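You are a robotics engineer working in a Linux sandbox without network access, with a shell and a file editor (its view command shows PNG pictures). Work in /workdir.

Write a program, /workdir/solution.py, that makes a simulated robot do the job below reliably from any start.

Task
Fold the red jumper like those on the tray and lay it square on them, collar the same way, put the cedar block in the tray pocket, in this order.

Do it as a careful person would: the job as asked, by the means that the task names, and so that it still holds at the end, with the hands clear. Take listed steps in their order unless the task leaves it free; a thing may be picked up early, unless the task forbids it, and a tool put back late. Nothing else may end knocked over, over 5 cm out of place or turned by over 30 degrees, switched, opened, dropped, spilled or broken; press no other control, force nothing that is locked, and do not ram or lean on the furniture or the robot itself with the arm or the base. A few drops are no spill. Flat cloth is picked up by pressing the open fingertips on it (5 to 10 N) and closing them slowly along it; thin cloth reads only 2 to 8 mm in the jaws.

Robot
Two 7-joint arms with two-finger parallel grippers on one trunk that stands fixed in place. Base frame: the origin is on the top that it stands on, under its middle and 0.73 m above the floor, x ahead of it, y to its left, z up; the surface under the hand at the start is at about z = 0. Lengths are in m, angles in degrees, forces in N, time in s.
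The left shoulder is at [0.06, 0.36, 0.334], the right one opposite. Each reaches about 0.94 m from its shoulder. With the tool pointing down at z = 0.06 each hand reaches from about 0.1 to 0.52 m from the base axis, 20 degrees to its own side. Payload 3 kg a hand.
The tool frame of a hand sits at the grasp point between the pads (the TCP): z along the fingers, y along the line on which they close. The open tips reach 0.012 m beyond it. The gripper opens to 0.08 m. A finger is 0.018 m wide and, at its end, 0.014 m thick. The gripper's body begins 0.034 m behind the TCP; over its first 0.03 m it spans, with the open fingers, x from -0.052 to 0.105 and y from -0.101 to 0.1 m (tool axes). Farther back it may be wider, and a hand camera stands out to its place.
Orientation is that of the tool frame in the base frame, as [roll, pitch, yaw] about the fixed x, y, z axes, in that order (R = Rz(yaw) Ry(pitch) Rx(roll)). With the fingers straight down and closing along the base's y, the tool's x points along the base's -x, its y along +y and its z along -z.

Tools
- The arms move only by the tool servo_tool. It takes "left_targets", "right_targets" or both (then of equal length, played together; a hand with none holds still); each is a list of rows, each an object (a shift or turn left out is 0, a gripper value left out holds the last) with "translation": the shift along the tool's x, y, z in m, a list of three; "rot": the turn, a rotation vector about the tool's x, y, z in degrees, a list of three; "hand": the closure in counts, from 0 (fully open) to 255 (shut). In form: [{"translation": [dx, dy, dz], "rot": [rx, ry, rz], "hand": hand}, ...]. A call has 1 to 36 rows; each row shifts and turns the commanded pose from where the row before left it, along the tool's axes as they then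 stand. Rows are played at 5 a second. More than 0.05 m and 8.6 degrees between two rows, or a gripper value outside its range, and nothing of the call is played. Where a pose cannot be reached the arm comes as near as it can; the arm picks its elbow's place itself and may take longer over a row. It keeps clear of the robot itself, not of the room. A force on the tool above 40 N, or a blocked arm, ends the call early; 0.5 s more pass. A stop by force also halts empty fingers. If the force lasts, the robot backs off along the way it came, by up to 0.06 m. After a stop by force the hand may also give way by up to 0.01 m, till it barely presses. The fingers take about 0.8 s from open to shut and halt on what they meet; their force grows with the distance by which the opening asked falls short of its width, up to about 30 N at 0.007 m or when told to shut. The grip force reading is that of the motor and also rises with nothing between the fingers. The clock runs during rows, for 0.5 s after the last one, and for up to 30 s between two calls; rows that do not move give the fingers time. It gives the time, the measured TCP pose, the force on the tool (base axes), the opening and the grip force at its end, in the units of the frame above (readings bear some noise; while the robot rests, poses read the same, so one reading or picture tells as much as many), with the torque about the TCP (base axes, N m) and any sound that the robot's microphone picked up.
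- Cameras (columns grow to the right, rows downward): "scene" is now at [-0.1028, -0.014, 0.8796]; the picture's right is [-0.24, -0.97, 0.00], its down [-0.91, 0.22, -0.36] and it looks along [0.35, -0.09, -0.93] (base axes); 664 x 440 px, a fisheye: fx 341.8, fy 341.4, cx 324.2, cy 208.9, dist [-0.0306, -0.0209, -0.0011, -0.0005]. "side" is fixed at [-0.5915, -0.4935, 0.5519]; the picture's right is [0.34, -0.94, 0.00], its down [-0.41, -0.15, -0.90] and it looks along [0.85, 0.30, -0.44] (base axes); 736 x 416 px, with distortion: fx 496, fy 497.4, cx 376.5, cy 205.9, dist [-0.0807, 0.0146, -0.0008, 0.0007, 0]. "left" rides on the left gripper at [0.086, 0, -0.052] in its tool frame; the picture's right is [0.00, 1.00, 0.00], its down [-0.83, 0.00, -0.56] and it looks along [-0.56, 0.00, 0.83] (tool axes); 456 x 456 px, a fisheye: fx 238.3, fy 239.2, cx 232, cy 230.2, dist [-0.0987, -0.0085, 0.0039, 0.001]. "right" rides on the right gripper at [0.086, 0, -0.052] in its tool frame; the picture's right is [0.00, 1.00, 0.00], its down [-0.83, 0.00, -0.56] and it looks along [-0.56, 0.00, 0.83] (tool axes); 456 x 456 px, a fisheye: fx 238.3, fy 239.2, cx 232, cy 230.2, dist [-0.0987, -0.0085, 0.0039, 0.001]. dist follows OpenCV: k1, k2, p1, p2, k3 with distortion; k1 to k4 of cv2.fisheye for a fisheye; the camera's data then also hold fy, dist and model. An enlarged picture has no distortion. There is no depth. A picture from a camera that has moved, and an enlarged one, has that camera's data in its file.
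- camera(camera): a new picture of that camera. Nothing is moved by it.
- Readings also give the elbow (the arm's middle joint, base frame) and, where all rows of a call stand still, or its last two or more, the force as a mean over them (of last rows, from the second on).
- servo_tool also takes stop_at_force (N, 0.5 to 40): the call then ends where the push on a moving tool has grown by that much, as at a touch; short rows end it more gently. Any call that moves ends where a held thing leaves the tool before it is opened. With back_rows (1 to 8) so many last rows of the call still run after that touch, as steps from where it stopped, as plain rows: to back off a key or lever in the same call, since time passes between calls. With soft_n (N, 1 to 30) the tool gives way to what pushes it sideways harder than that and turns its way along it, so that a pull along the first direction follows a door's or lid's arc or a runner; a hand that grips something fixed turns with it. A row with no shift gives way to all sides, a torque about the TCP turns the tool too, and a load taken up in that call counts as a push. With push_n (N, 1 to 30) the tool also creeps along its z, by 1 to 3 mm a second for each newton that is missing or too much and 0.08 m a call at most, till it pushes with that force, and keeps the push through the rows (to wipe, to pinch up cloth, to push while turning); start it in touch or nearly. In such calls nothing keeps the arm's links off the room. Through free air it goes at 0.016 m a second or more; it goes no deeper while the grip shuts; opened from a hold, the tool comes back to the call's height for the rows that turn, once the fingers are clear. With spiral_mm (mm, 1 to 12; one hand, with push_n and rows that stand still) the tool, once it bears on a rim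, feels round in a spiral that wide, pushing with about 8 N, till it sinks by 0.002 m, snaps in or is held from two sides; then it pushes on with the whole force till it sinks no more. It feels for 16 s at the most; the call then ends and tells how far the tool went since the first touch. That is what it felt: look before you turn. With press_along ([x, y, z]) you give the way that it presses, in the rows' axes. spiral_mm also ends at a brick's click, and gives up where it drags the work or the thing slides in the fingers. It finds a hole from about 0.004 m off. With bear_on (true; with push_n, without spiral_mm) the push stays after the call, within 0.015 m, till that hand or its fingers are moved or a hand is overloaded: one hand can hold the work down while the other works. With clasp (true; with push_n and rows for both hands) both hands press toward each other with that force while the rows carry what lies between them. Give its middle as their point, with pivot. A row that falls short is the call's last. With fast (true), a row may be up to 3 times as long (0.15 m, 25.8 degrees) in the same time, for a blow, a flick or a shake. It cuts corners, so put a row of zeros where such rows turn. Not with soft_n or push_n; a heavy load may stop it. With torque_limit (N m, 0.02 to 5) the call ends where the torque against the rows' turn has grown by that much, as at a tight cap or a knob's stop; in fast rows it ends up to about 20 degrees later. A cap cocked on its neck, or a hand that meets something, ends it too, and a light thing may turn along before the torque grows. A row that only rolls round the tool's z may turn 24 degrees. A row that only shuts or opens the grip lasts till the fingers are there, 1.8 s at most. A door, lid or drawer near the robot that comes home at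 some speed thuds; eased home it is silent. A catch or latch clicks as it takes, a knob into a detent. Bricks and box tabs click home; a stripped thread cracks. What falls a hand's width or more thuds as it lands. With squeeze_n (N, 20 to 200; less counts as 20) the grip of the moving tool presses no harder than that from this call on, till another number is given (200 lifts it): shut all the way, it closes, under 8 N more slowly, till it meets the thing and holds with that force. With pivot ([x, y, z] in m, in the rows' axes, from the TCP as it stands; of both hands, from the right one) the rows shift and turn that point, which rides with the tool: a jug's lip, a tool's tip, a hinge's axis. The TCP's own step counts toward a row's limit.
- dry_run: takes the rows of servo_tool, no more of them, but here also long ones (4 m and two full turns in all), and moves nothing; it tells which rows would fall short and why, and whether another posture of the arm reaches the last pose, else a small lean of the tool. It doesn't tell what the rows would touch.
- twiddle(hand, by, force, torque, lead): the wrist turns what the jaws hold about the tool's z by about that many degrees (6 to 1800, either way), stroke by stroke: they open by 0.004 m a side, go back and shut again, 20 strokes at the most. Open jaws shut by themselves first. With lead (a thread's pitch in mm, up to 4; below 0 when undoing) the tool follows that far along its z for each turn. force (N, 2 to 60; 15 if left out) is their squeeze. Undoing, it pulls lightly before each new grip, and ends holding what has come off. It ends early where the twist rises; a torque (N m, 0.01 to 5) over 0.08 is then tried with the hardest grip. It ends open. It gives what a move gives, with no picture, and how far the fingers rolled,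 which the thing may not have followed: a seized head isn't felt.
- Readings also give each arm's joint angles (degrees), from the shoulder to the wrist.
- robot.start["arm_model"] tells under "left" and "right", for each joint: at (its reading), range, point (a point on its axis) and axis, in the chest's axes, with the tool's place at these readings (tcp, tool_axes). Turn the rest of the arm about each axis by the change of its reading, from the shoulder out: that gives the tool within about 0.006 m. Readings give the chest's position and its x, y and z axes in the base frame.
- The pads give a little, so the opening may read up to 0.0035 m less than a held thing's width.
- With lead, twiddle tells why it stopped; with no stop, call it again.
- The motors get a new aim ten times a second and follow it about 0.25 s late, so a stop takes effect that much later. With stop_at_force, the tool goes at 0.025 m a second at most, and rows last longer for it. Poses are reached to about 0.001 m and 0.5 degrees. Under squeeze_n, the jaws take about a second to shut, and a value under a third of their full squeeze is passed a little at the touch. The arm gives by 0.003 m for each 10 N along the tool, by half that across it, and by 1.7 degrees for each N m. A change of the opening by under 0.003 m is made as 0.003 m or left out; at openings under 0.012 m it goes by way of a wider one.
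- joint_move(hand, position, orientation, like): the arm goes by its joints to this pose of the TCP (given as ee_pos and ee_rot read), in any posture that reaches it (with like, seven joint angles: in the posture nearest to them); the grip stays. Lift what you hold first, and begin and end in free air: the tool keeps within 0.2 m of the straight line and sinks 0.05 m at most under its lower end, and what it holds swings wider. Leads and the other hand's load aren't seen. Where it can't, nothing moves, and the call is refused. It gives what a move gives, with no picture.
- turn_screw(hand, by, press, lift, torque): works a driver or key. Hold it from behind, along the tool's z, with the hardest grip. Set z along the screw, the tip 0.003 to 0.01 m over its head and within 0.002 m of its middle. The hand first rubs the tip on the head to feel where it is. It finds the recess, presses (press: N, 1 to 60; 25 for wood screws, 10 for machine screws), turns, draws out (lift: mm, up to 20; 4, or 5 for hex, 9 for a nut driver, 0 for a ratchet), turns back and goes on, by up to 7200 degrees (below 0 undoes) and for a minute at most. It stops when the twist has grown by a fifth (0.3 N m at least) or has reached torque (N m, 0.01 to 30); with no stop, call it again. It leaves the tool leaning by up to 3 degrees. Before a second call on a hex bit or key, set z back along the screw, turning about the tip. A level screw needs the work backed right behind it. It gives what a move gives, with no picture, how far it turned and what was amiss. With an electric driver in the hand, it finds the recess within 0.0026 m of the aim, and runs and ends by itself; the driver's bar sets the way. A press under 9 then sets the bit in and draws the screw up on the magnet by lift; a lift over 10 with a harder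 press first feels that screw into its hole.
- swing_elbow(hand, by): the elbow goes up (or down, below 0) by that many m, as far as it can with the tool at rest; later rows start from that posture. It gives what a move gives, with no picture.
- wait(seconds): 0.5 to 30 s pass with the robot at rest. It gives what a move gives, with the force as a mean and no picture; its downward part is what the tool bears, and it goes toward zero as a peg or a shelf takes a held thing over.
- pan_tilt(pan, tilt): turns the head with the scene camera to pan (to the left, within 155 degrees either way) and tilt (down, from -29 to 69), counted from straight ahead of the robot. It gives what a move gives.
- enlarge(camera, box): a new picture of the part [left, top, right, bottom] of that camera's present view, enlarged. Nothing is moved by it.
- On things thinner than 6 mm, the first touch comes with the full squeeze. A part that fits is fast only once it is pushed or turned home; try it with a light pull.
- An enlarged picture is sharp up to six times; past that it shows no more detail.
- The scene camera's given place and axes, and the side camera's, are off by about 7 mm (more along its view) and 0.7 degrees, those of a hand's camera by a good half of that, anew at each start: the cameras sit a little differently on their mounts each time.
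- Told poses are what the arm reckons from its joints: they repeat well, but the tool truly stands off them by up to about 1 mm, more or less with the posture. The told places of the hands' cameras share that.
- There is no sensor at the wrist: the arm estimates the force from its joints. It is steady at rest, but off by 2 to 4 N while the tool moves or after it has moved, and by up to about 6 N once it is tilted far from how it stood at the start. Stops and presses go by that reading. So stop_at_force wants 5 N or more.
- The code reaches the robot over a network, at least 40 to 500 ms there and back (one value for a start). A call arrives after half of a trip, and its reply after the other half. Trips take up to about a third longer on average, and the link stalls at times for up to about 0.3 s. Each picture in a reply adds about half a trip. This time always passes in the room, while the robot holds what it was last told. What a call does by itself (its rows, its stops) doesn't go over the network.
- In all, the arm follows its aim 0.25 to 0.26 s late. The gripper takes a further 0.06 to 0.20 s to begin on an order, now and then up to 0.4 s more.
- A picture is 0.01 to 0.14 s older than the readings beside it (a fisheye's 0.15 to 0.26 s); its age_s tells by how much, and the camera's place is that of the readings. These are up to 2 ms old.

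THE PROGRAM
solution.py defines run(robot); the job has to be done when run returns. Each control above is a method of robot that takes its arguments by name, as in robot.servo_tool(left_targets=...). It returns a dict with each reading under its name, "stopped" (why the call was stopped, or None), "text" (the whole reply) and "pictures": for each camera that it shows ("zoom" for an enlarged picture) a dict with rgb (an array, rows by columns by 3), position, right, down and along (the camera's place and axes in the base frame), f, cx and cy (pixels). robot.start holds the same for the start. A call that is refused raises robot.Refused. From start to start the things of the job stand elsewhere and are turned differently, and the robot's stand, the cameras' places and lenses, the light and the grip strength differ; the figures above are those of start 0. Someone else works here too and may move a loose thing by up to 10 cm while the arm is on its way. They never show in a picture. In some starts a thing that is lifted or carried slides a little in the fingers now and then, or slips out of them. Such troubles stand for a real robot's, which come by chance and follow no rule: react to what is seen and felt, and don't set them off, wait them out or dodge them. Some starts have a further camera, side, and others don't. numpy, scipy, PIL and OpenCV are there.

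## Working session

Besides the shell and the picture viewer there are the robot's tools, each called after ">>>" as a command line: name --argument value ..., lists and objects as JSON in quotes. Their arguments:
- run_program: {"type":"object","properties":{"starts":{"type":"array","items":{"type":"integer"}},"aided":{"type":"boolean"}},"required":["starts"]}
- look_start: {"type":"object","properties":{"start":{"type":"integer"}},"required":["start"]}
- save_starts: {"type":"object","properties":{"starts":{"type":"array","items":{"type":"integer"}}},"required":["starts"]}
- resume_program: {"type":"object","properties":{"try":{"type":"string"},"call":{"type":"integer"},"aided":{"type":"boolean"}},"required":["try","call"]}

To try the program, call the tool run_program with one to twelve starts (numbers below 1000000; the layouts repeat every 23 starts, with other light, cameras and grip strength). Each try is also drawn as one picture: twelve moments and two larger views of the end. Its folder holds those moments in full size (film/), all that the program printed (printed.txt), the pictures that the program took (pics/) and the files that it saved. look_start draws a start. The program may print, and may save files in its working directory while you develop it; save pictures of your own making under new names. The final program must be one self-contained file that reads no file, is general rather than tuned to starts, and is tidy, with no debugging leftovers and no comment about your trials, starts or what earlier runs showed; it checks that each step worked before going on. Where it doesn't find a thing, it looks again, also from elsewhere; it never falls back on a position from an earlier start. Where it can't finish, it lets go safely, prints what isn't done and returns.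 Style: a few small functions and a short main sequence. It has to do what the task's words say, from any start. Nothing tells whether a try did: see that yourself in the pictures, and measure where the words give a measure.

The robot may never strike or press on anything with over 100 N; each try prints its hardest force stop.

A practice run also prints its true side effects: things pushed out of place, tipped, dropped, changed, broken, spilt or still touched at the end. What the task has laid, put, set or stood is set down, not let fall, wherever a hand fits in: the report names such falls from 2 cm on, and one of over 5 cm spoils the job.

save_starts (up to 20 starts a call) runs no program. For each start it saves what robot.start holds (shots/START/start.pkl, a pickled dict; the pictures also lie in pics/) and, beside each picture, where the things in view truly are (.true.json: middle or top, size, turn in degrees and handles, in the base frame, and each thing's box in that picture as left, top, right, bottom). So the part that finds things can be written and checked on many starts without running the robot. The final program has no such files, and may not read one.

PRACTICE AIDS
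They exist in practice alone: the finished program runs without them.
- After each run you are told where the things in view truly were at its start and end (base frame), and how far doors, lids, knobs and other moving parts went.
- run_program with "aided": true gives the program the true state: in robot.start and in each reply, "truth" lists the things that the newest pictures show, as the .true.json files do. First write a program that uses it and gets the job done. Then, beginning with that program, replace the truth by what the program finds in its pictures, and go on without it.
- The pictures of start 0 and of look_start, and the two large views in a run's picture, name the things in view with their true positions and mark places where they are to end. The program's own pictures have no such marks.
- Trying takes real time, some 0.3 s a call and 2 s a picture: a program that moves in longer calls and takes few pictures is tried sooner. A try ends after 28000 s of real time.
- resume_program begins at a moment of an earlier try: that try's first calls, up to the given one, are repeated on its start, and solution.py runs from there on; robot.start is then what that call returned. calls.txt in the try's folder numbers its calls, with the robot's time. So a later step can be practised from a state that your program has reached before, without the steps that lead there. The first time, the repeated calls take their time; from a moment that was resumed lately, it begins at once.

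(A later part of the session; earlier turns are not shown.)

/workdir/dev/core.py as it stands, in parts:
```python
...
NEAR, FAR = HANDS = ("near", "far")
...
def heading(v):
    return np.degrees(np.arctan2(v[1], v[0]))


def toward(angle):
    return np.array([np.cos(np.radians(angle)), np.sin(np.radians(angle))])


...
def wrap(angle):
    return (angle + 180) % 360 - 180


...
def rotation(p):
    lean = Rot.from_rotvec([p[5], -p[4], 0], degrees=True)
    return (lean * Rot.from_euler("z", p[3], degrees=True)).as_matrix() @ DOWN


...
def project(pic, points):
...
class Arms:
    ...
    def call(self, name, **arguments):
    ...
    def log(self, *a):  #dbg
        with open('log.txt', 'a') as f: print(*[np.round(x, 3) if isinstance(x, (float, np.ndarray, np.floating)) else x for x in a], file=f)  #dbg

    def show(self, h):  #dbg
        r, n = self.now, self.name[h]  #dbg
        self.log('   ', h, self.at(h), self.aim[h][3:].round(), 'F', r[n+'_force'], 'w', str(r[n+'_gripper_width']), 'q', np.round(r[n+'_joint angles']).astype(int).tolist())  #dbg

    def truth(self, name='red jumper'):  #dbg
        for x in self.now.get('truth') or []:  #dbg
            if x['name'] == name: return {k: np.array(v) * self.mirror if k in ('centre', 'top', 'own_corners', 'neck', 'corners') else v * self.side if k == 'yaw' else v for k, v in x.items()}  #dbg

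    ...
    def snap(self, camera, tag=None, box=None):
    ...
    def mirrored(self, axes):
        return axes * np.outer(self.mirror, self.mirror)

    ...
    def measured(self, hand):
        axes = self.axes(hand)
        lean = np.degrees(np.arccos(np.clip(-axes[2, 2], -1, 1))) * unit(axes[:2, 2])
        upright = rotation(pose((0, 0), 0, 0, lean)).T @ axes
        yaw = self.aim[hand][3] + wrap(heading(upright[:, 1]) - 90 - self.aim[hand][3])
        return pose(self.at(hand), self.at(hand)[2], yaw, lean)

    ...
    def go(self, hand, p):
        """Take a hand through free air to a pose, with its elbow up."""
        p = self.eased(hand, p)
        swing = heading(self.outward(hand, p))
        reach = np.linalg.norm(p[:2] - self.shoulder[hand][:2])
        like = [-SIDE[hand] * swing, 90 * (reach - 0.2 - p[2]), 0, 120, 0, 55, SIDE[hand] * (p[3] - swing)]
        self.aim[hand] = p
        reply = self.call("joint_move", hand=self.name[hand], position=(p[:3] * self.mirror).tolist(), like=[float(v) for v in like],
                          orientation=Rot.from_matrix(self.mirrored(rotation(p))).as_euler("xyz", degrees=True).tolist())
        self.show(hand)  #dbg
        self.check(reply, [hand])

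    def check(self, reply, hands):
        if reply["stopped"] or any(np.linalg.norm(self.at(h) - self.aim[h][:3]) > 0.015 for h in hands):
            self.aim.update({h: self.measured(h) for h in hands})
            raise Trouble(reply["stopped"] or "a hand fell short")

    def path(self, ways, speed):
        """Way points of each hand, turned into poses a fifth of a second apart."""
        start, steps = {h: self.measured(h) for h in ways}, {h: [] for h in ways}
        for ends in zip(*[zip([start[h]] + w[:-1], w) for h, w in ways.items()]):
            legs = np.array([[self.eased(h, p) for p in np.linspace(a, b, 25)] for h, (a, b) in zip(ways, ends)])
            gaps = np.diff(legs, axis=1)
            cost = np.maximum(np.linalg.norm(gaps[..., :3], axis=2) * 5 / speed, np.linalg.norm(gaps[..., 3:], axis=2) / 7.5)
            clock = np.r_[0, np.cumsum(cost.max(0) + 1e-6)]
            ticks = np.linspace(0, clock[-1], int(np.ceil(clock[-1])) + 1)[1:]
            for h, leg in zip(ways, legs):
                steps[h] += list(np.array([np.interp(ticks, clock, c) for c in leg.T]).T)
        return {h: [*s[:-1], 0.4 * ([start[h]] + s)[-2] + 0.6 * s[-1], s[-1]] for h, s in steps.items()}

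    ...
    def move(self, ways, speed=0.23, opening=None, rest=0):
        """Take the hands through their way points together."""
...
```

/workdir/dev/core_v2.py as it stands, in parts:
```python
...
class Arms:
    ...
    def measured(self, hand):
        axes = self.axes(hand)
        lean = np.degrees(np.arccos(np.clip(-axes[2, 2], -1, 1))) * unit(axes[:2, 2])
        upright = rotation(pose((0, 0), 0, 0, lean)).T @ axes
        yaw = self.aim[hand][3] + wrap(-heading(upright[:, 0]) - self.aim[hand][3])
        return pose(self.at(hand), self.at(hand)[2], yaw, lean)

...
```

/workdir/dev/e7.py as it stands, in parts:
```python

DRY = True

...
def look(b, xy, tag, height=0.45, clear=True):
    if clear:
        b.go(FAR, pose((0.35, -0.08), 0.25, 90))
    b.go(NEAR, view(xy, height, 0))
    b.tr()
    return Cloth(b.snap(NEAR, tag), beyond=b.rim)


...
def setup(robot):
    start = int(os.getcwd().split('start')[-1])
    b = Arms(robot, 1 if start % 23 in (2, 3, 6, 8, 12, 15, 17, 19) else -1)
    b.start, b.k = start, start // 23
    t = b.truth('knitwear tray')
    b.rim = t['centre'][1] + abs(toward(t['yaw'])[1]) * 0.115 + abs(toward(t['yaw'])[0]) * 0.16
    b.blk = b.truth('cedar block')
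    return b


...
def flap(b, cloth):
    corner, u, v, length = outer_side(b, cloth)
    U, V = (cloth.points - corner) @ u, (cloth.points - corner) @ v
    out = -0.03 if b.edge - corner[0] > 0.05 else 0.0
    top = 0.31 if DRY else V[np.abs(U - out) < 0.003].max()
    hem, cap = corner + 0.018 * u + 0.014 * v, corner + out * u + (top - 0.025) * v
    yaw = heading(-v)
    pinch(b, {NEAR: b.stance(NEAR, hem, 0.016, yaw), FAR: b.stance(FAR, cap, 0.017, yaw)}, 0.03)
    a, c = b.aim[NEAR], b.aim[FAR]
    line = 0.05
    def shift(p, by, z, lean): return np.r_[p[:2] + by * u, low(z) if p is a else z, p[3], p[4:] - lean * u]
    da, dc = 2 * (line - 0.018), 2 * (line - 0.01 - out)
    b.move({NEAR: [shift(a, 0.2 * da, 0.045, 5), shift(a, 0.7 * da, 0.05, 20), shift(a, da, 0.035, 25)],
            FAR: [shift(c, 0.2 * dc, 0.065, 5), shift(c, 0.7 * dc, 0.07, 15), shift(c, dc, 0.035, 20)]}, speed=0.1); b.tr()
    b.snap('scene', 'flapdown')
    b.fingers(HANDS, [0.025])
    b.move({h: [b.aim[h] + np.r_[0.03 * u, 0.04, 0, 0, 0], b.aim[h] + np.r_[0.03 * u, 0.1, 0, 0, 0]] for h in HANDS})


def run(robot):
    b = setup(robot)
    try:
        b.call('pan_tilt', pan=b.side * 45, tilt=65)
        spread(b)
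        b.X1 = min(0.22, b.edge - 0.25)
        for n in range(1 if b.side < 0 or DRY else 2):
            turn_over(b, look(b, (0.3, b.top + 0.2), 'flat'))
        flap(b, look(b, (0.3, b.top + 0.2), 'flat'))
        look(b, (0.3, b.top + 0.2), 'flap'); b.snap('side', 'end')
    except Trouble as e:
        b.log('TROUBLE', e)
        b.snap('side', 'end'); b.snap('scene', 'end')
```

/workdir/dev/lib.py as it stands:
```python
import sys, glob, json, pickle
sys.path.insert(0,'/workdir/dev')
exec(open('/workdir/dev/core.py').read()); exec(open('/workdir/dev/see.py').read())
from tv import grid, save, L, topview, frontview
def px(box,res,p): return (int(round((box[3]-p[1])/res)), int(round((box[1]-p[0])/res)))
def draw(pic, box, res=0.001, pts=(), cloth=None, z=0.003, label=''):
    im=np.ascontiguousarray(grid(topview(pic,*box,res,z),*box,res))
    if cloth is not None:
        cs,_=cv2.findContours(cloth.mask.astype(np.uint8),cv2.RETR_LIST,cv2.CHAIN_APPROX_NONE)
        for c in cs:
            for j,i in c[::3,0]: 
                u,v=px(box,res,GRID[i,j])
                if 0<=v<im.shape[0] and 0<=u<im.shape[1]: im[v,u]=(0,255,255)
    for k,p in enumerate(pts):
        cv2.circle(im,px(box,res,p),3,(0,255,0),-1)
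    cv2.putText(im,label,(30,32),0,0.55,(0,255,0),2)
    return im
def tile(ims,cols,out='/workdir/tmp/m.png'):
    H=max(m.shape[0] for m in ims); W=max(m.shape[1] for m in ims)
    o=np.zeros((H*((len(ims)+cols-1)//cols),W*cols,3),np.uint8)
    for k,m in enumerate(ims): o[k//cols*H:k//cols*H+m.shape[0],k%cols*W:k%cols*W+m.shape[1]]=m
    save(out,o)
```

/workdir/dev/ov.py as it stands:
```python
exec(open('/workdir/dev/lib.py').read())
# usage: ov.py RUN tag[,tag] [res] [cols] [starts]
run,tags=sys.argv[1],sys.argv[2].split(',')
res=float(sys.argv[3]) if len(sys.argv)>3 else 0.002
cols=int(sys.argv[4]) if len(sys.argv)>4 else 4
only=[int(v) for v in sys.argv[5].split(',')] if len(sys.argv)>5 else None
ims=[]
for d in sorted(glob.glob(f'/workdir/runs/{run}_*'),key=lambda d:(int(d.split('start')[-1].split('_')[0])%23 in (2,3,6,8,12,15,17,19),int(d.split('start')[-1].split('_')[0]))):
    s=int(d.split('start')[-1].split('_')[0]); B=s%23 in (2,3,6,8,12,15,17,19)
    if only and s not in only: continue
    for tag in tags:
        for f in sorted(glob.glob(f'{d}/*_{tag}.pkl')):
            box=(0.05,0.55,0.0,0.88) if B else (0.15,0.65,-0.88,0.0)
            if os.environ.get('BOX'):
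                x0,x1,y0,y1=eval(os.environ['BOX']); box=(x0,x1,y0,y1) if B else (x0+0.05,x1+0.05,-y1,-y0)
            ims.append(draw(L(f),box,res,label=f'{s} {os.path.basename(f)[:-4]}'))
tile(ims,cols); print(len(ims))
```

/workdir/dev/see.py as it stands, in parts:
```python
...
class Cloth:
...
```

```bash
cd /workdir; cat runs/009_start0/log.txt runs/009_start5/log.txt | cut -c1-330
```

```text
[1] pan_tilt real 2 sim 1.4  
[2] joint_move real 2 sim 3.2  
    near [0.313 0.6   0.372] [  0. -20.   0.] F [-0.3, -1.4, -0.6] w 0.08 q [-70, -31, 28, 138, 0, 84, -47]
    T [[0.121, 0.622, 0.003], [0.22, 0.787, 0.003], [0.138, 0.76, 0.035], [0.118, 0.665, 0.001]] [0.207, 0.698, 0.004] 0.19 0.07
edges 0.622 0.876 rim 0.14
[4] joint_move real 2 sim 5.8  
    far [0.25  0.063 0.342] [ 90.  -0. -20.] F [0.6, -0.9, -0.5] w 0.08 q [54, -4, 15, 119, -6, 83, -20]
[6] joint_move real 4 sim 8.3  
    far [ 0.33 -0.2   0.3 ] [90.  0.  0.] F [-0.9, 0.3, -0.4] w 0.08 q [-2, -48, 31, 160, 25, 66, -81]
[7] joint_move real 3 sim 10.6  
    near [0.2   0.786 0.117] [15.  0.  0.] F [0.5, -1.0, -1.2] w 0.08 q [-81, 8, 9, 148, -3, 25, -55]
[8] servo_tool REFUSED row 1 steps farther than a row can; nothing moved
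TROUBLE row 1 steps farther than a row can; nothing moved
[1] pan_tilt real 2 sim 1.3  
[2] joint_move real 3 sim 3.5  
    near [0.313 0.6   0.372] [  0. -20.   0.] F [1.8, 0.0, 0.3] w 0.08 q [-70, -31, 28, 138, 0, 84, -47]
    T [[0.093, 0.595, 0.003], [0.217, 0.742, 0.003], [0.131, 0.729, 0.035], [0.097, 0.638, 0.001]] [0.189, 0.656, 0.004] 0.19 0.07
edges 0.62 0.87 rim 0.146
[4] joint_move real 3 sim 6.2  
    far [0.25  0.063 0.342] [ 90.  -0. -20.] F [1.5, 0.3, 0.3] w 0.08 q [50, -4, 19, 119, -6, 83, -20]
[6] joint_move real 4 sim 8.6  
    far [ 0.33 -0.2   0.3 ] [90.  0.  0.] F [0.7, 0.3, -0.5] w 0.08 q [-1, -48, 30, 160, 24, 65, -80]
[7] joint_move real 3 sim 11.0  
    near [0.202 0.735 0.117] [3. 0. 0.] F [0.4, -0.6, 0.4] w 0.08 q [-71, 2, 2, 156, 0, 22, -66]
[8] servo_tool real 2 sim 12.1  
    near [0.202 0.736 0.087] [3. 0. 0.] F [0.6, -0.4, 0.9] w 0.05 q [-70, 8, 1, 155, -1, 18, -65]
[9] servo_tool real 3 sim 14.0  
    near [0.202 0.736 0.087] [3. 0. 0.] F [0.5, -0.2, 1.0] w 0.0 q [-70, 7, 1, 155, -1, 18, -65]
[10] servo_tool real 8 sim 20.0  
    near [0.462 0.195 0.768] [90. 12. -5.] F [-0.8, -0.6, -0.4] w 0.0 q [-67, -22, 56, 60, 28, 119, 96]
    T [[0.093, 0.595, 0.003], [0.217, 0.742, 0.003], [0.131, 0.729, 0.035], [0.097, 0.638, 0.001]] [0.189, 0.656, 0.004] 0.19 0.07
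[11] servo_tool REFUSED row 1 steps farther than a row can; nothing moved
TROUBLE row 1 steps farther than a row can; nothing moved
```

```bash
cd /workdir; python3 - <<'EOF'
s=open('dev/core.py').read()
s=s.replace("wrap(heading(upright[:, 1]) - 90 - self.aim[hand][3])","wrap(-heading(upright[:, 0]) - self.aim[hand][3])")
s=s.replace("""            gaps = np.diff(legs, axis=1)
""","""            legs[:, 0] = [([start[h]] + steps[h])[-1] for h in ways]
            gaps = np.diff(legs, axis=1)
""")
open('dev/core.py','w').write(s)
s=open('dev/e7.py').read()
s=s.replace("""    t = b.truth('knitwear tray')
    b.rim = t['centre'][1] + abs""","""    t = b.truth('tray pocket')
    way = toward(t['yaw'] + 90); way *= np.sign(way[0] * (0.26 - t['top'][0]))
    b.rim = t['top'][1] + 0.121 * way[1] + abs""")
open('dev/e7.py','w').write(s)
EOF
cat dev/core.py dev/see.py dev/e7.py > solution.py; python3 -c "import solution"
```

```text
(no output)
```

>>> run_program --starts '[0,8,2]' --aided true

```text
start 0: the program ran to its end; ended at 99 s after 57 calls; force stops 0; side effects: none; picture: runs/010_start0/film.png
truly, at the start (base frame, m): red jumper middle [0.144, -0.689, 0.023], its own corners (two of the hem, then the upper outer ends) [[0.121, -0.622, 0.003], [0.22, -0.787, 0.003], [0.138, -0.76, 0.035], [0.118, -0.665, 0.001]], the middle of its top edge [0.207, -0.698, 0.004], 19% lying open; cedar block middle [0.006, -0.122, 0.011], turned 39.0 degrees; tray pocket top [0.372, -0.019, 0.006], turned -111.0 degrees; knitwear tray middle [0.259, 0.025, 0.015], turned -111.0 degrees
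truly, at the end (base frame, m): red jumper middle [0.144, -0.689, 0.023], its own corners (two of the hem, then the upper outer ends) [[0.121, -0.622, 0.003], [0.22, -0.787, 0.003], [0.138, -0.76, 0.035], [0.118, -0.665, 0.001]], the middle of its top edge [0.207, -0.698, 0.004], 19% lying open; cedar block middle [0.006, -0.122, 0.011], turned 39.0 degrees; tray pocket top [0.372, -0.019, 0.006], turned -111.0 degrees; knitwear tray middle [0.259, 0.025, 0.015], turned -111.0 degrees; folded grey jumper middle [0.203, 0.041, 0.044], turned -110.0 degrees; folded cream jumper middle [0.208, 0.046, 0.019], turned -113.0 degrees; red spindle cap middle [0.172, -0.36, -0.294], turned -90.0 degrees; pale swift arm middle [0.097, -0.29, -0.299], turned -90.0 degrees; green work board middle [0.337, -0.07, -0.301], turned -90.0 degrees

start 8: the program ran to its end; ended at 122 s after 68 calls; force stops 0; side effects: none; picture: runs/010_start8/film.png
truly, at the start (base frame, m): red jumper middle [0.258, 0.582, 0.023], its own corners (two of the hem, then the upper outer ends) [[0.291, 0.521, 0.003], [0.166, 0.667, 0.003], [0.252, 0.654, 0.035], [0.287, 0.564, 0.001]], the middle of its top edge [0.194, 0.581, 0.004], 19% lying open; cedar block middle [0.339, 0.055, 0.011], turned 35.0 degrees; tray pocket top [0.112, -0.125, 0.006], turned 88.0 degrees; folded grey jumper middle [0.291, -0.126, 0.044], turned 89.0 degrees; folded cream jumper middle [0.284, -0.133, 0.019], turned 87.0 degrees
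truly, at the end (base frame, m): red jumper middle [0.258, 0.582, 0.023], its own corners (two of the hem, then the upper outer ends) [[0.291, 0.521, 0.003], [0.166, 0.667, 0.003], [0.252, 0.654, 0.035], [0.287, 0.564, 0.001]], the middle of its top edge [0.194, 0.581, 0.004], 19% lying open; cedar block middle [0.357, -0.379, 0.011], turned 0.0 degrees; tray pocket top [0.112, -0.125, 0.006], turned 88.0 degrees; folded grey jumper middle [0.291, -0.126, 0.044], turned 89.0 degrees; folded cream jumper middle [0.284, -0.133, 0.019], turned 87.0 degrees; knitwear tray middle [0.233, -0.129, 0.015], turned 88.0 degrees

start 2: the program ran to its end; ended at 41 s after 23 calls; force stops 0; side effects: none; picture: runs/010_start2/film.png
truly, at the start (base frame, m): red jumper middle [0.268, 0.689, 0.023], its own corners (two of the hem, then the upper outer ends) [[0.296, 0.624, 0.003], [0.183, 0.78, 0.003], [0.268, 0.76, 0.035], [0.296, 0.668, 0.001]], the middle of its top edge [0.204, 0.692, 0.004], 18% lying open; cedar block middle [0.408, 0.178, 0.011], turned -119.0 degrees; tray pocket top [0.141, -0.059, 0.006], turned 96.0 degrees; folded grey jumper middle [0.319, -0.034, 0.044], turned 98.0 degrees; folded cream jumper middle [0.317, -0.048, 0.019], turned 95.0 degrees
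truly, at the end (base frame, m): red jumper middle [0.268, 0.689, 0.023], its own corners (two of the hem, then the upper outer ends) [[0.296, 0.624, 0.003], [0.183, 0.78, 0.003], [0.268, 0.76, 0.035], [0.296, 0.668, 0.001]], the middle of its top edge [0.204, 0.692, 0.004], 18% lying open; cedar block middle [0.416, -0.38, 0.011], turned 180.0 degrees; tray pocket top [0.141, -0.059, 0.006], turned 96.0 degrees; folded grey jumper middle [0.319, -0.034, 0.044], turned 98.0 degrees; folded cream jumper middle [0.317, -0.048, 0.019], turned 95.0 degrees; knitwear tray middle [0.262, -0.046, 0.015], turned 96.0 degrees
```

```bash
cd /workdir; cat runs/010_start0/log.txt runs/010_start8/log.txt runs/010_start2/log.txt| grep -v "^    T" | cut -c1-300
```

```text
[1] pan_tilt real 2 sim 1.4  
[2] joint_move real 3 sim 3.2  
    near [0.313 0.6   0.372] [  0. -20.   0.] F [-0.3, -1.4, -0.6] w 0.08 q [-70, -31, 28, 138, 0, 84, -47]
edges 0.622 0.878 rim 0.14
[4] joint_move real 3 sim 5.8  
    far [0.25  0.063 0.342] [ 90.  -0. -20.] F [0.8, -0.4, -0.3] w 0.08 q [53, -4, 15, 119, -6, 83, -20]
[6] joint_move real 3 sim 8.3  
    far [ 0.33 -0.2   0.3 ] [90.  0.  0.] F [-0.8, 0.4, -0.9] w 0.08 q [-2, -48, 32, 160, 25, 66, -81]
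[7] joint_move real 3 sim 10.6  
    near [0.201 0.785 0.117] [15.  0.  0.] F [0.6, -1.4, -1.3] w 0.08 q [-81, 7, 9, 148, -3, 25, -55]
[8] servo_tool real 1 sim 11.6  
    near [0.2   0.784 0.087] [15.  0.  0.] F [-0.8, -1.4, -0.8] w 0.05 q [-76, 12, 4, 147, -2, 20, -56]
[9] servo_tool real 3 sim 12.9  
    near [0.2   0.784 0.087] [15.  0.  0.] F [-0.6, -1.4, -1.2] w 0.0 q [-76, 12, 4, 147, -2, 20, -56]
[10] servo_tool real 7 sim 19.1  
    near [0.463 0.191 0.77 ] [90. 12. -5.] F [-0.5, -1.7, -0.9] w 0.0 q [-70, -21, 59, 58, 29, 120, 96]
[11] servo_tool real 6 sim 22.7  
    near [0.458 0.62  0.419] [90.  0.  0.] F [-1.1, 0.0, -0.5] w 0.0 q [-72, -19, 34, 122, 11, 74, 48]
[12] joint_move real 4 sim 25.8  
    far [0.44  0.232 0.24 ] [90. -0. -5.] F [0.1, 0.8, -1.5] w 0.08 q [57, 35, 2, 80, -4, 69, -30]
cuff [0.46 0.21] [0. 1.]
[14] joint_move real 1 sim 27.2  
    far [0.46  0.211 0.117] [90.  0.  0.] F [-0.6, 1.5, -1.4] w 0.08 q [53, 41, 3, 91, -3, 48, -34]
[15] servo_tool real 1 sim 28.4  
    far [0.46  0.21  0.028] [90.  0.  0.] F [0.1, 0.7, -0.1] w 0.05 q [54, 50, 2, 89, -2, 41, -34]
[16] servo_tool real 1 sim 29.6  
    far [0.46  0.21  0.027] [90.  0.  0.] F [0.1, 0.6, -0.4] w 0.0 q [54, 50, 2, 89, -2, 41, -34]
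[17] servo_tool real 2 sim 32.6  
    near [0.52 0.73 0.4 ] [90.  0.  0.] F [-0.5, -0.7, -1.6] w 0.0 q [-72, 6, 34, 102, -4, 73, 54]
    far [0.52  0.079 0.4  ] [90.  0. 25.] F [0.6, -0.7, -1.0] w 0.0 q [30, 5, 10, 108, 23, 53, -62]
[19] servo_tool real 3 sim 36.2  
    near [0.251 0.721 0.088] [90.  0.  0.] F [-0.8, -1.9, -0.7] w 0.0 q [-87, 9, 23, 154, -10, 18, 35]
    far [0.25  0.1   0.129] [90.  0. 20.] F [1.3, 1.4, -1.2] w 0.0 q [50, 11, 21, 147, 37, 4, -56]
[20] servo_tool real 1 sim 37.4  
    near [0.251 0.721 0.088] [90.  0.  0.] F [-0.6, -1.9, -0.6] w 0.035 q [-87, 9, 23, 154, -10, 18, 35]
[21] servo_tool real 1 sim 38.8  
    near [0.25 0.72 0.19] [90.  0.  0.] F [-0.2, -0.1, -1.1] w 0.035 q [-86, -11, 25, 154, 8, 36, 22]
[22] joint_move real 4 sim 41.7  
    near [0.413 0.4   0.322] [  0. -20.   0.] F [-1.1, -1.3, -1.2] w 0.035 q [-10, -20, 5, 139, -1, 81, -6]
hem [0.44 0.27] [0.44 0.53] 0.26
[24] joint_move real 2 sim 44.1  
    near [0.428 0.298 0.116] [0. 0. 0.] F [0.0, -1.0, -0.7] w 0.035 q [6, -2, 3, 161, 0, 21, 9]
[25] servo_tool real 2 sim 45.3  
    near [0.428 0.298 0.026] [0. 0. 0.] F [-0.9, -0.6, -0.8] w 0.04 q [8, 18, 1, 158, -4, 5, 12]
[26] servo_tool real 1 sim 46.5  
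    near [0.428 0.298 0.026] [0. 0. 0.] F [-1.1, -0.6, -0.6] w 0.0 q [8, 18, 1, 158, -4, 4, 12]
[27] servo_tool real 4 sim 51.0  
    near [0.518 0.549 0.551] [90.  0.  0.] F [-1.3, -0.6, -0.3] w 0.0 q [-15, -10, -7, 97, -1, 92, 68]
    far [0.522 0.212 0.649] [90.  8. 40.] F [1.2, 1.4, -1.8] w 0.0 q [39, 20, 11, 59, 18, 66, -44]
[29] servo_tool real 4 sim 56.3  
    near [0.203 0.57  0.088] [ 90. -13. -20.] F [-0.3, -0.8, -1.7] w 0.0 q [-30, -4, -27, 166, -2, 42, 35]
    far [0.201 0.2   0.049] [90.  0. 15.] F [0.7, -0.2, -0.9] w 0.0 q [68, 31, 7, 129, 4, 5, -20]
[30] servo_tool real 2 sim 57.5  
    near [0.203 0.57  0.088] [ 90. -13. -20.] F [-0.3, -0.9, -1.7] w 0.035 q [-30, -4, -27, 166, -2, 42, 35]
    far [0.201 0.2   0.049] [90.  0. 15.] F [0.6, -0.2, -1.0] w 0.035 q [68, 31, 7, 129, 4, 5, -20]
[31] servo_tool real 1 sim 58.9  
    near [0.2   0.569 0.19 ] [ 90. -13. -20.] F [-0.4, -1.8, -0.2] w 0.035 q [-32, -27, -26, 164, -11, 65, 44]
    far [0.2  0.2  0.15] [90.  0. 15.] F [0.4, 1.3, -1.7] w 0.035 q [70, 17, 6, 132, 7, 17, -21]
[32] joint_move real 1 sim 60.6  
    far [ 0.35 -0.08  0.25] [90.  0.  0.] F [0.4, 1.9, -0.9] w 0.035 q [45, -19, -1, 152, 0, 46, -46]
[33] joint_move real 1 sim 62.6  
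    near [0.362 0.39  0.373] [  0. -20.   0.] F [-1.0, -1.6, -1.2] w 0.035 q [-8, -32, 3, 141, 0, 91, -6]
[35] joint_move real 2 sim 65.1  
    near [0.41  0.543 0.116] [90.  0.  0.] F [-0.8, -1.1, -0.3] w 0.035 q [-28, 1, 0, 157, 0, 22, 62]
[36] joint_move real 2 sim 67.5  
    far [0.41  0.23  0.116] [90.  0.  0.] F [0.9, 1.3, -2.2] w 0.035 q [57, 39, 2, 94, -2, 47, -30]
[37] servo_tool real 1 sim 68.7  
    near [0.41  0.543 0.086] [90.  0.  0.] F [0.6, -0.4, 0.4] w 0.04 q [-27, 7, 0, 157, -1, 17, 63]
    far [0.41  0.231 0.027] [90.  0.  0.] F [0.1, -0.1, -0.2] w 0.04 q [57, 49, 2, 92, -3, 39, -29]
[38] servo_tool real 2 sim 69.8  
    near [0.41  0.543 0.086] [90.  0.  0.] F [0.6, -0.3, 0.1] w 0.0 q [-27, 7, 0, 157, -1, 17, 63]
    far [0.41  0.231 0.026] [90.  0.  0.] F [1.2, -0.2, -1.4] w 0.0 q [57, 49, 2, 92, -3, 39, -29]
[39] servo_tool real 3 sim 73.6  
    near [0.539 0.542 0.481] [90.  0.  0.] F [-0.2, -0.5, -0.3] w 0.0 q [-24, -9, 3, 107, 1, 82, 68]
    far [0.541 0.229 0.48 ] [90.  0. 25.] F [-1.6, 1.7, -0.9] w 0.0 q [39, 29, 11, 63, 11, 70, -44]
[41] servo_tool real 4 sim 78.5  
    near [0.221 0.543 0.089] [ 90. -17. -20.] F [-0.3, 0.0, -0.4] w 0.0 q [-36, -4, -14, 166, -2, 43, 42]
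    far [0.22  0.233 0.028] [90.  0. 10.] F [0.5, -0.1, 0.9] w 0.0 q [74, 38, 2, 118, 7, 14, -22]
[43] servo_tool real 1 sim 79.8  
    near [0.222 0.543 0.089] [ 90. -17. -20.] F [0.5, -0.2, 0.2] w 0.03 q [-36, -4, -14, 166, -1, 43, 42]
    far [0.219 0.233 0.028] [90.  0. 10.] F [0.5, 0.0, 0.8] w 0.03 q [74, 38, 2, 118, 7, 14, -22]
[44] servo_tool real 1 sim 81.2  
    near [0.22  0.543 0.189] [ 90. -17. -20.] F [0.1, -1.1, -0.3] w 0.03 q [-37, -25, -13, 164, -5, 66, 46]
    far [0.22  0.23  0.129] [90.  0. 10.] F [0.6, 0.0, -0.3] w 0.03 q [74, 24, 1, 121, 5, 25, -20]
[45] joint_move real 1 sim 83.1  
    far [ 0.35 -0.08  0.25] [90.  0.  0.] F [1.1, 0.4, -1.7] w 0.03 q [45, -18, -1, 152, 0, 46, -46]
[46] joint_move real 1 sim 85.1  
    near [0.363 0.39  0.371] [  0. -20.   0.] F [-1.0, -2.1, -0.2] w 0.03 q [-8, -32, 3, 142, -1, 90, -6]
[48] joint_move real 2 sim 87.7  
    near [0.422 0.541 0.116] [90.  0.  0.] F [0.0, -2.1, -1.3] w 0.03 q [-26, 2, 0, 156, 0, 22, 64]
[49] joint_move real 2 sim 90.7  
    far [0.47  0.27  0.117] [90.  0.  0.] F [0.0, 0.6, 0.1] w 0.03 q [56, 51, 2, 72, -2, 57, -32]
[50] servo_tool real 2 sim 91.9  
    near [0.422 0.541 0.086] [90.  0.  0.] F [-0.6, -0.9, -1.0] w 0.03 q [-26, 8, 0, 155, 0, 17, 64]
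    far [0.47  0.271 0.027] [90.  0.  0.] F [0.8, 1.1, -1.0] w 0.03 q [56, 61, 1, 69, 0, 50, -33]
[51] servo_tool real 1 sim 93.0  
    near [0.422 0.541 0.086] [90.  0.  0.] F [-0.6, -0.9, -0.9] w 0.0 q [-26, 8, 0, 155, 0, 17, 64]
    far [0.47  0.27  0.027] [90.  0.  0.] F [1.0, 1.0, -1.7] w 0.0 q [56, 61, 1, 69, 0, 50, -33]
[52] servo_tool real 2 sim 95.8  
    near [0.357 0.54  0.09 ] [90. 10. -9.] F [0.8, 0.0, -0.9] w 0.0 q [-48, 1, 20, 163, 49, 17, 14]
    far [0.33  0.269 0.034] [90. 20.  0.] F [-0.4, 0.2, -1.6] w 0.0 q [82, 47, -14, 98, -18, 30, -2]
[54] servo_tool real 1 sim 97.1  
    near [0.357 0.54  0.09 ] [90. 10. -9.] F [0.7, 0.0, -0.7] w 0.025 q [-48, 1, 20, 163, 49, 17, 14]
    far [0.33  0.27  0.034] [90. 20.  0.] F [-0.5, 0.2, -1.6] w 0.025 q [82, 47, -14, 98, -18, 30, -2]
[55] servo_tool real 1 sim 98.8  ['left hand out of reach, approached as far as the arm can: row 2 (row 2: the arm would meet the other arm; short by 0.009 m and 0.0 degrees)']
    near [0.33  0.541 0.129] [ 90.   5. -12.] F [0.2, 0.1, -1.0] w 0.025 q [-52, -10, 17, 165, 30, 33, 28]
    far [0.305 0.27  0.069] [90. 20.  0.] F [0.5, 0.5, -0.7] w 0.025 q [85, 42, -15, 101, -17, 33, -2]
TROUBLE a hand fell short
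[1] pan_tilt real 1 sim 1.1  
[2] joint_move real 3 sim 3.1  
    near [0.313 0.6   0.372] [  0. -20.   0.] F [0.3, -1.2, -0.8] w 0.08 q [-70, -31, 28, 139, 0, 83, -47]
edges 0.416 0.82 rim -0.009
[4] joint_move real 3 sim 5.4  
    far [0.25  0.063 0.342] [ 90.  -0. -20.] F [0.5, -1.8, -0.8] w 0.08 q [55, -4, 14, 119, -6, 83, -20]
[6] joint_move real 2 sim 7.2  
    far [0.391 0.091 0.141] [ 35. -16. -11.] F [1.1, -1.7, -1.6] w 0.08 q [47, 27, 6, 108, 4, 64, 15]
[8] servo_tool real 3 sim 9.1  
    far [0.339 0.055 0.019] [35.  0.  0.] F [0.5, 0.0, -0.1] w 0.0602 q [54, 29, 2, 135, -3, 16, 23]
[9] servo_tool real 3 sim 10.7  
    far [0.339 0.055 0.019] [35.  0.  0.] F [0.3, 0.0, -0.2] w 0.0314 q [54, 29, 1, 135, -3, 16, 23]
[10] servo_tool real 4 sim 12.3  
    far [0.34  0.055 0.167] [35.  0.  0.] F [1.0, -1.4, -0.8] w 0.0314 q [52, 7, 4, 137, -1, 36, 22]
[11] joint_move real 7 sim 15.6  
    far [ 0.356 -0.38   0.169] [  0. -11.   0.] F [1.7, -1.0, 0.4] w 0.0314 q [-36, -25, 37, 166, 19, 48, -18]
[12] servo_tool real 4 sim 17.2  
    far [ 0.356 -0.379  0.021] [ 0. -8.  0.] F [-0.7, -0.3, 4.6] w 0.0317 q [-35, 16, 20, 164, -42, 11, 27]
[13] servo_tool real 3 sim 18.6  
    far [ 0.356 -0.379  0.02 ] [ 0. -8.  0.] F [0.6, -0.8, 0.0] w 0.0595 q [-35, 16, 20, 164, -42, 11, 27]
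[14] servo_tool real 1 sim 20.0  
    far [ 0.356 -0.38   0.118] [  0. -12.   0.] F [0.6, -0.9, 0.1] w 0.0595 q [-46, -13, 47, 166, 17, 37, -15]
[15] joint_move real 3 sim 22.4  
    far [ 0.33 -0.2   0.3 ] [90.  0.  0.] F [0.9, -0.9, 0.4] w 0.0595 q [-4, -49, 34, 160, 27, 67, -82]
[16] joint_move real 3 sim 25.1  
    near [0.175 0.66  0.116] [-10.  -2.  -6.] F [0.2, -0.8, 0.6] w 0.08 q [-37, -10, -35, 166, -12, 28, -70]
[17] servo_tool real 1 sim 26.1  
    near [0.176 0.659 0.087] [-10.  -2.  -5.] F [-1.0, -1.3, 1.1] w 0.0499 q [-33, -2, -37, 166, -4, 21, -76]
[18] servo_tool real 1 sim 27.2  
    near [0.176 0.659 0.087] [-10.  -2.  -5.] F [-1.2, -1.3, 1.0] w 0.0 q [-33, -2, -37, 166, -4, 21, -76]
[19] servo_tool real 5 sim 33.8  
    near [0.324 0.17  0.77 ] [90.  0.  0.] F [-1.1, -0.6, -0.1] w 0.0 q [-61, -32, 41, 59, 34, 141, 93]
[20] servo_tool real 4 sim 37.4  
    near [0.326 0.6   0.421] [90.  0.  0.] F [0.6, -2.2, 0.1] w 0.0 q [-61, -38, 15, 140, 9, 77, 39]
[21] joint_move real 3 sim 40.3  
    far [0.306 0.211 0.241] [90. -0. -5.] F [-0.1, -1.3, 0.4] w 0.0595 q [71, 20, -4, 104, 0, 60, -23]
cuff [0.326 0.19 ] [0. 1.]
[23] joint_move real 1 sim 41.8  
    far [0.326 0.19  0.117] [90.  0.  0.] F [-0.4, -1.0, 0.4] w 0.0595 q [78, 29, -14, 114, 11, 39, -33]
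[24] servo_tool real 1 sim 43.0  
    far [0.326 0.19  0.027] [90.  0.  0.] F [0.5, -1.0, -0.5] w 0.0496 q [75, 40, -11, 111, 13, 30, -34]
[25] servo_tool real 1 sim 44.5  
    far [0.326 0.19  0.027] [90.  0.  0.] F [0.6, -1.1, -0.9] w 0.0 q [75, 40, -11, 112, 13, 30, -34]
[26] servo_tool real 3 sim 47.7  
    near [0.52 0.71 0.4 ] [90.  0.  0.] F [-0.9, -0.8, -1.0] w 0.0 q [-57, 3, 20, 105, -1, 72, 54]
    far [0.522 0.06  0.4  ] [90.  0. 25.] F [-0.1, -0.4, 1.5] w 0.0 q [56, 3, -19, 110, 26, 54, -65]
[28] servo_tool real 3 sim 51.6  
    near [0.164 0.701 0.091] [90.  0.  0.] F [-0.2, -1.2, -1.1] w 0.0 q [-76, 1, 2, 164, -1, 15, 18]
    far [0.199 0.079 0.13 ] [90.  0. 20.] F [0.1, 0.3, 0.9] w 0.0 q [80, 7, 0, 151, 58, 4, -67]
[29] servo_tool real 1 sim 52.8  
    near [0.164 0.701 0.092] [90.  0.  0.] F [-0.2, -1.2, -0.8] w 0.0349 q [-76, 1, 2, 164, -1, 15, 18]
[30] servo_tool real 2 sim 54.2  
    near [0.166 0.699 0.189] [90.  0.  0.] F [0.0, -1.0, -1.4] w 0.0349 q [-76, -19, 4, 163, 2, 36, 16]
[31] joint_move real 1 sim 56.2  
    near [0.329 0.379 0.322] [  0. -20.   0.] F [0.3, -0.1, -0.7] w 0.0349 q [-35, -42, 28, 152, 13, 87, -20]
hem [0.356 0.25 ] [0.356 0.51 ] 0.26
[33] joint_move real 2 sim 58.4  
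    near [0.344 0.278 0.116] [  0. -13.   2.] F [-0.5, -1.0, -1.1] w 0.0349 q [-23, -12, 42, 166, 17, 37, 3]
[34] servo_tool real 2 sim 59.6  
    near [0.344 0.278 0.025] [ 0. -8.  0.] F [-0.6, -1.1, 0.1] w 0.04 q [-19, 15, 25, 165, -29, 11, 35]
[35] servo_tool real 1 sim 61.0  
    near [0.344 0.278 0.025] [ 0. -8.  0.] F [-0.5, -1.5, 0.1] w 0.0 q [-19, 15, 25, 165, -29, 11, 35]
[36] servo_tool real 3 sim 65.8  
    near [0.519 0.55  0.55 ] [90.  0.  0.] F [-1.2, -0.8, -0.2] w 0.0 q [-56, -11, 29, 97, 6, 93, 63]
    far [0.52 0.21 0.65] [90.  8. 40.] F [1.6, -0.4, -1.4] w 0.0 q [60, 20, -20, 59, 30, 68, -49]
[38] servo_tool real 4 sim 71.3  
    near [0.157 0.571 0.09 ] [ 90. -12. -26.] F [0.7, -0.7, 0.7] w 0.0 q [-72, -4, 7, 167, 1, 46, 24]
    far [0.157 0.202 0.049] [90.  0. 15.] F [1.9, -0.3, 0.1] w 0.0 q [86, 31, -2, 130, 29, 5, -34]
[39] servo_tool real 1 sim 72.5  
    near [0.157 0.571 0.09 ] [ 90. -12. -26.] F [0.7, -0.7, 0.5] w 0.0349 q [-72, -4, 7, 167, 1, 46, 24]
    far [0.156 0.202 0.049] [90.  0. 15.] F [1.7, -0.7, 0.3] w 0.0349 q [86, 31, -2, 129, 29, 5, -34]
[40] servo_tool real 1 sim 73.9  
    near [0.156 0.57  0.191] [ 90. -12. -26.] F [-1.5, 0.0, -0.8] w 0.0349 q [-73, -24, 8, 164, 3, 69, 22]
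    far [0.156 0.2   0.15 ] [90.  0. 15.] F [0.5, -1.0, 0.2] w 0.0349 q [97, 16, -15, 133, 21, 17, -26]
[41] joint_move real 2 sim 76.1  
    far [ 0.35 -0.08  0.25] [90.  0.  0.] F [0.1, -0.7, -0.4] w 0.0349 q [45, -18, -1, 152, 0, 47, -46]
[42] joint_move real 2 sim 78.7  
    near [0.363 0.39  0.371] [  0. -20.   0.] F [-0.4, 0.1, -0.7] w 0.0349 q [-8, -32, 3, 142, 0, 90, -6]
[44] joint_move real 2 sim 81.5  
    near [0.356 0.544 0.116] [90.  0.  0.] F [-0.2, -1.4, 0.0] w 0.0349 q [-53, -6, 23, 165, 6, 20, 54]
[45] joint_move real 2 sim 83.7  
    far [0.356 0.23  0.116] [90.  0.  0.] F [0.2, -1.4, -0.4] w 0.0349 q [61, 35, 3, 102, -2, 44, -25]
[46] servo_tool real 2 sim 84.9  
    near [0.356 0.542 0.086] [90.  0.  0.] F [-1.2, -0.9, 0.1] w 0.04 q [-55, 2, 22, 165, -3, 14, 61]
    far [0.356 0.23  0.026] [90.  0.  0.] F [1.0, -1.3, 0.5] w 0.04 q [62, 45, 1, 99, -2, 35, -26]
[47] servo_tool real 1 sim 86.1  
    near [0.356 0.542 0.086] [90.  0.  0.] F [-0.9, -1.4, 0.1] w 0.0 q [-55, 2, 22, 165, -1, 13, 59]
    far [0.356 0.23  0.025] [90.  0.  0.] F [0.6, -1.1, 0.2] w 0.0 q [62, 45, 1, 99, -2, 35, -26]
[48] servo_tool real 3 sim 90.1  
    near [0.54  0.542 0.479] [90.  0.  0.] F [0.1, -1.8, 0.2] w 0.0 q [-51, -10, 28, 107, 4, 82, 66]
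    far [0.54 0.23 0.48] [90.  0. 25.] F [0.7, 0.6, 0.5] w 0.0 q [42, 29, 7, 63, 14, 70, -45]
[50] servo_tool real 3 sim 95.2  
    near [0.167 0.544 0.089] [ 90. -17. -29.] F [0.6, -2.3, -1.0] w 0.0 q [-65, -3, 6, 166, 0, 50, 30]
    far [0.166 0.23  0.028] [90.  0. 10.] F [-0.1, 0.3, 0.6] w 0.0 q [80, 36, 1, 121, 7, 13, -16]
[52] servo_tool real 1 sim 96.5  
    near [0.167 0.544 0.089] [ 90. -17. -29.] F [0.4, -2.1, -0.9] w 0.0301 q [-65, -3, 6, 166, 0, 50, 30]
    far [0.166 0.23  0.028] [90.  0. 10.] F [-0.1, 0.2, 0.5] w 0.0301 q [80, 36, 1, 121, 7, 13, -16]
[53] servo_tool real 1 sim 98.0  
    near [0.166 0.543 0.19 ] [ 90. -17. -29.] F [-0.6, -1.3, -0.3] w 0.0301 q [-67, -24, 8, 165, 3, 73, 28]
    far [0.166 0.23  0.128] [90.  0. 10.] F [0.8, -1.6, 0.4] w 0.0301 q [82, 23, -2, 124, 6, 24, -16]
[54] joint_move real 1 sim 100.0  
    far [ 0.35 -0.08  0.25] [90.  0.  0.] F [1.3, -1.6, 0.6] w 0.0301 q [46, -18, -2, 152, 0, 47, -46]
[55] joint_move real 2 sim 102.4  
    near [0.363 0.39  0.372] [  0. -20.   0.] F [0.6, -1.6, 0.2] w 0.0301 q [-8, -32, 3, 141, 0, 90, -6]
[57] joint_move real 2 sim 105.3  
    near [0.368 0.541 0.116] [90.  0.  0.] F [0.5, -0.9, -0.1] w 0.0301 q [-34, -4, 4, 164, 1, 20, 59]
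[58] joint_move real 2 sim 107.9  
    far [0.386 0.27  0.117] [90.  0.  0.] F [0.8, -0.8, 1.6] w 0.0301 q [60, 43, 3, 87, -3, 50, -26]
[59] servo_tool real 2 sim 109.0  
    near [0.367 0.541 0.085] [90.  0.  0.] F [0.8, -1.1, 0.8] w 0.0301 q [-34, 3, 4, 164, 0, 14, 60]
    far [0.386 0.27  0.027] [90.  0.  0.] F [0.8, -1.0, 0.1] w 0.0301 q [61, 52, 2, 85, -2, 42, -26]
[60] servo_tool real 1 sim 110.2  
    near [0.367 0.541 0.085] [90.  0.  0.] F [0.5, -0.8, 0.5] w 0.0 q [-34, 3, 3, 164, -2, 14, 61]
    far [0.386 0.27  0.027] [90.  0.  0.] F [0.4, -0.9, 0.2] w 0.0 q [61, 52, 2, 85, -2, 42, -26]
[61] servo_tool real 2 sim 112.8  
    near [0.304 0.54  0.09 ] [ 90.   2. -17.] F [0.8, -1.6, -0.7] w 0.0 q [-39, -2, 0, 166, 31, 30, 23]
    far [0.305 0.27  0.035] [90. 20.  0.] F [-0.4, -1.2, 1.4] w 0.0 q [83, 46, -13, 100, -20, 30, 1]
[63] servo_tool real 1 sim 114.1  
    near [0.304 0.541 0.09 ] [ 90.   2. -17.] F [0.7, -1.7, -0.7] w 0.025 q [-39, -2, 0, 166, 31, 30, 23]
    far [0.305 0.27  0.035] [90. 20.  0.] F [-0.6, -1.2, 1.4] w 0.025 q [83, 46, -13, 100, -20, 30, 1]
[64] servo_tool real 2 sim 117.4  
    near [0.274 0.542 0.19 ] [ 90.  -1. -19.] F [-0.3, -1.1, -0.5] w 0.025 q [-6, -35, -48, 166, -14, 55, 56]
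    far [0.277 0.27  0.135] [90. 20.  0.] F [0.8, -0.9, -0.5] w 0.025 q [87, 34, -14, 104, -19, 39, -1]
[65] joint_move real 2 sim 119.6  
    far [ 0.35 -0.08  0.25] [90.  0.  0.] F [0.6, -1.1, 0.5] w 0.025 q [46, -19, -2, 152, -1, 46, -45]
[66] joint_move real 3 sim 121.8  
    near [0.363 0.389 0.372] [  0. -20.   0.] F [0.5, -0.8, -0.9] w 0.025 q [-8, -32, 3, 141, 0, 90, -6]
[1] pan_tilt real 2 sim 1.5  
[2] joint_move real 3 sim 3.8  
    near [0.313 0.6   0.372] [  0. -20.   0.] F [3.3, -0.4, 0.1] w 0.08 q [-70, -31, 28, 139, 0, 83, -47]
edges 0.476 0.868 rim 0.085
[4] joint_move real 4 sim 6.6  
    far [0.25  0.063 0.342] [ 90.  -0. -20.] F [2.1, 1.0, -0.2] w 0.08 q [54, -4, 14, 119, -6, 84, -20]
[6] joint_move real 4 sim 9.5  
    far [0.439 0.233 0.141] [ 61.  -9. -17.] F [2.2, 0.8, 1.0] w 0.08 q [58, 54, 0, 61, -1, 84, -3]
[8] servo_tool real 2 sim 11.7  
    far [0.408 0.178 0.019] [61.  0.  0.] F [0.0, 1.3, 0.3] w 0.06 q [58, 44, -1, 104, 1, 32, -4]
[9] servo_tool real 3 sim 13.0  
    far [0.408 0.178 0.019] [61.  0.  0.] F [0.0, 1.0, 0.3] w 0.0313 q [58, 44, -1, 104, 1, 32, -4]
[10] servo_tool real 3 sim 14.7  
    far [0.407 0.178 0.168] [61.  0.  0.] F [1.5, 1.3, 0.4] w 0.0313 q [58, 27, 0, 106, 0, 47, -4]
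[11] joint_move real 8 sim 18.2  
    far [ 0.416 -0.38   0.169] [0. 0. 0.] F [1.4, 1.3, 0.0] w 0.0313 q [-32, -17, 33, 163, 17, 33, -16]
[12] servo_tool real 4 sim 19.9  
    far [ 0.416 -0.38   0.019] [0. 0. 0.] F [1.1, 1.4, -1.5] w 0.0313 q [-21, 19, 8, 158, -40, 4, 27]
[13] servo_tool real 2 sim 21.2  
    far [ 0.416 -0.38   0.019] [0. 0. 0.] F [1.2, 1.4, -0.5] w 0.0603 q [-20, 20, 8, 158, -40, 4, 27]
[14] servo_tool real 1 sim 22.8  
    far [ 0.417 -0.379  0.12 ] [0. 0. 0.] F [0.7, 0.0, -0.7] w 0.0603 q [-41, -6, 41, 164, 11, 21, -11]
[15] joint_move real 2 sim 25.3  
    far [ 0.33 -0.2   0.3 ] [90.  0.  0.] F [1.1, 1.7, -0.4] w 0.0603 q [-2, -48, 32, 160, 25, 66, -80]
[16] joint_move real 3 sim 27.7  
    near [0.196 0.772 0.117] [-12.   0.   0.] F [-1.0, 0.8, 1.2] w 0.08 q [-78, 6, 6, 150, -2, 24, -82]
[17] servo_tool real 1 sim 28.8  
    near [0.196 0.771 0.086] [-12.   0.   0.] F [-0.5, 0.6, 1.2] w 0.0499 q [-78, 11, 6, 150, -3, 19, -82]
[18] servo_tool real 1 sim 30.1  
    near [0.196 0.771 0.087] [-12.   0.   0.] F [0.1, 0.2, 1.2] w 0.0 q [-78, 11, 6, 150, -3, 19, -82]
[19] servo_tool real 5 sim 36.9  
    near [0.386 0.17  0.769] [90.  5. -3.] F [-0.5, -1.4, 0.5] w 0.0 q [-84, -38, 43, 56, 52, 141, 86]
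[20] servo_tool real 4 sim 40.6  
    near [0.385 0.601 0.421] [90.  0.  0.] F [-1.2, -0.3, -0.2] w 0.0 q [-94, -42, 44, 132, 28, 82, 28]
[21] joint_move REFUSED it found no way there; nothing moved
TROUBLE it found no way there; nothing moved
```

```bash
cd /workdir; python3 - <<'EOF'
s=open('dev/core.py').read()
old=s[s.index("        self.aim[hand] = p\n"):s.index("    def check(")]
new='''        try:
            reply = self.call("joint_move", hand=self.name[hand], position=(p[:3] * self.mirror).tolist(), like=[float(v) for v in like],
                              orientation=Rot.from_matrix(self.mirrored(rotation(p))).as_euler("xyz", degrees=True).tolist())
        except Trouble:
            return self.move({hand: [p]})
        self.aim[hand] = p
        self.show(hand)  #dbg
        self.check(reply, [hand])

'''
s=s.replace(old,new)
open('dev/core.py','w').write(s)
s=open('dev/e7.py').read()
s=s.replace("DRY = True","DRY = False")
s=s.replace("""    a, c = b.aim[NEAR], b.aim[FAR]
""","""    a, c = b.aim[NEAR], b.aim[FAR] + [0, 0, 0, 0, 0, 15]
""").replace("shift(c, 0.7 * dc, 0.07, 15), shift(c, dc, 0.035, 20)","shift(c, 0.7 * dc, 0.07, 10), shift(c, dc, 0.035, 12)")
s=s.replace("""    return Cloth(b.snap(NEAR, tag), beyond=b.rim)
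""","""    pic = b.snap(NEAR, tag)
    if tag in ('flat', 'flap'):
        u, v = project(pic, [0.31, b.top + 0.09, 0])
        b.snap(NEAR, 'collar', [u - 75, v - 75, u + 75, v + 75])
    return Cloth(pic, beyond=b.rim)
""")
s=s.replace("""    except Trouble as e:
        b.log('TROUBLE', e)""","""    except Exception as e:
        import traceback
        b.log('TROUBLE', traceback.format_exc()[-600:])""")
open('dev/e7.py','w').write(s)
s=open('dev/ov.py').read()
s=s.replace("box=(0.05,0.55,0.0,0.88) if B else (0.15,0.65,-0.88,0.0)","box=(0.08,0.64,0.0,0.84)").replace("box=(x0,x1,y0,y1) if B else (x0+0.05,x1+0.05,-y1,-y0)","box=(x0,x1,y0,y1)")
open('dev/ov.py','w').write(s)
EOF
cat dev/core.py dev/see.py dev/e7.py > solution.py; python3 -c "import solution"
```

```text
(no output)
```

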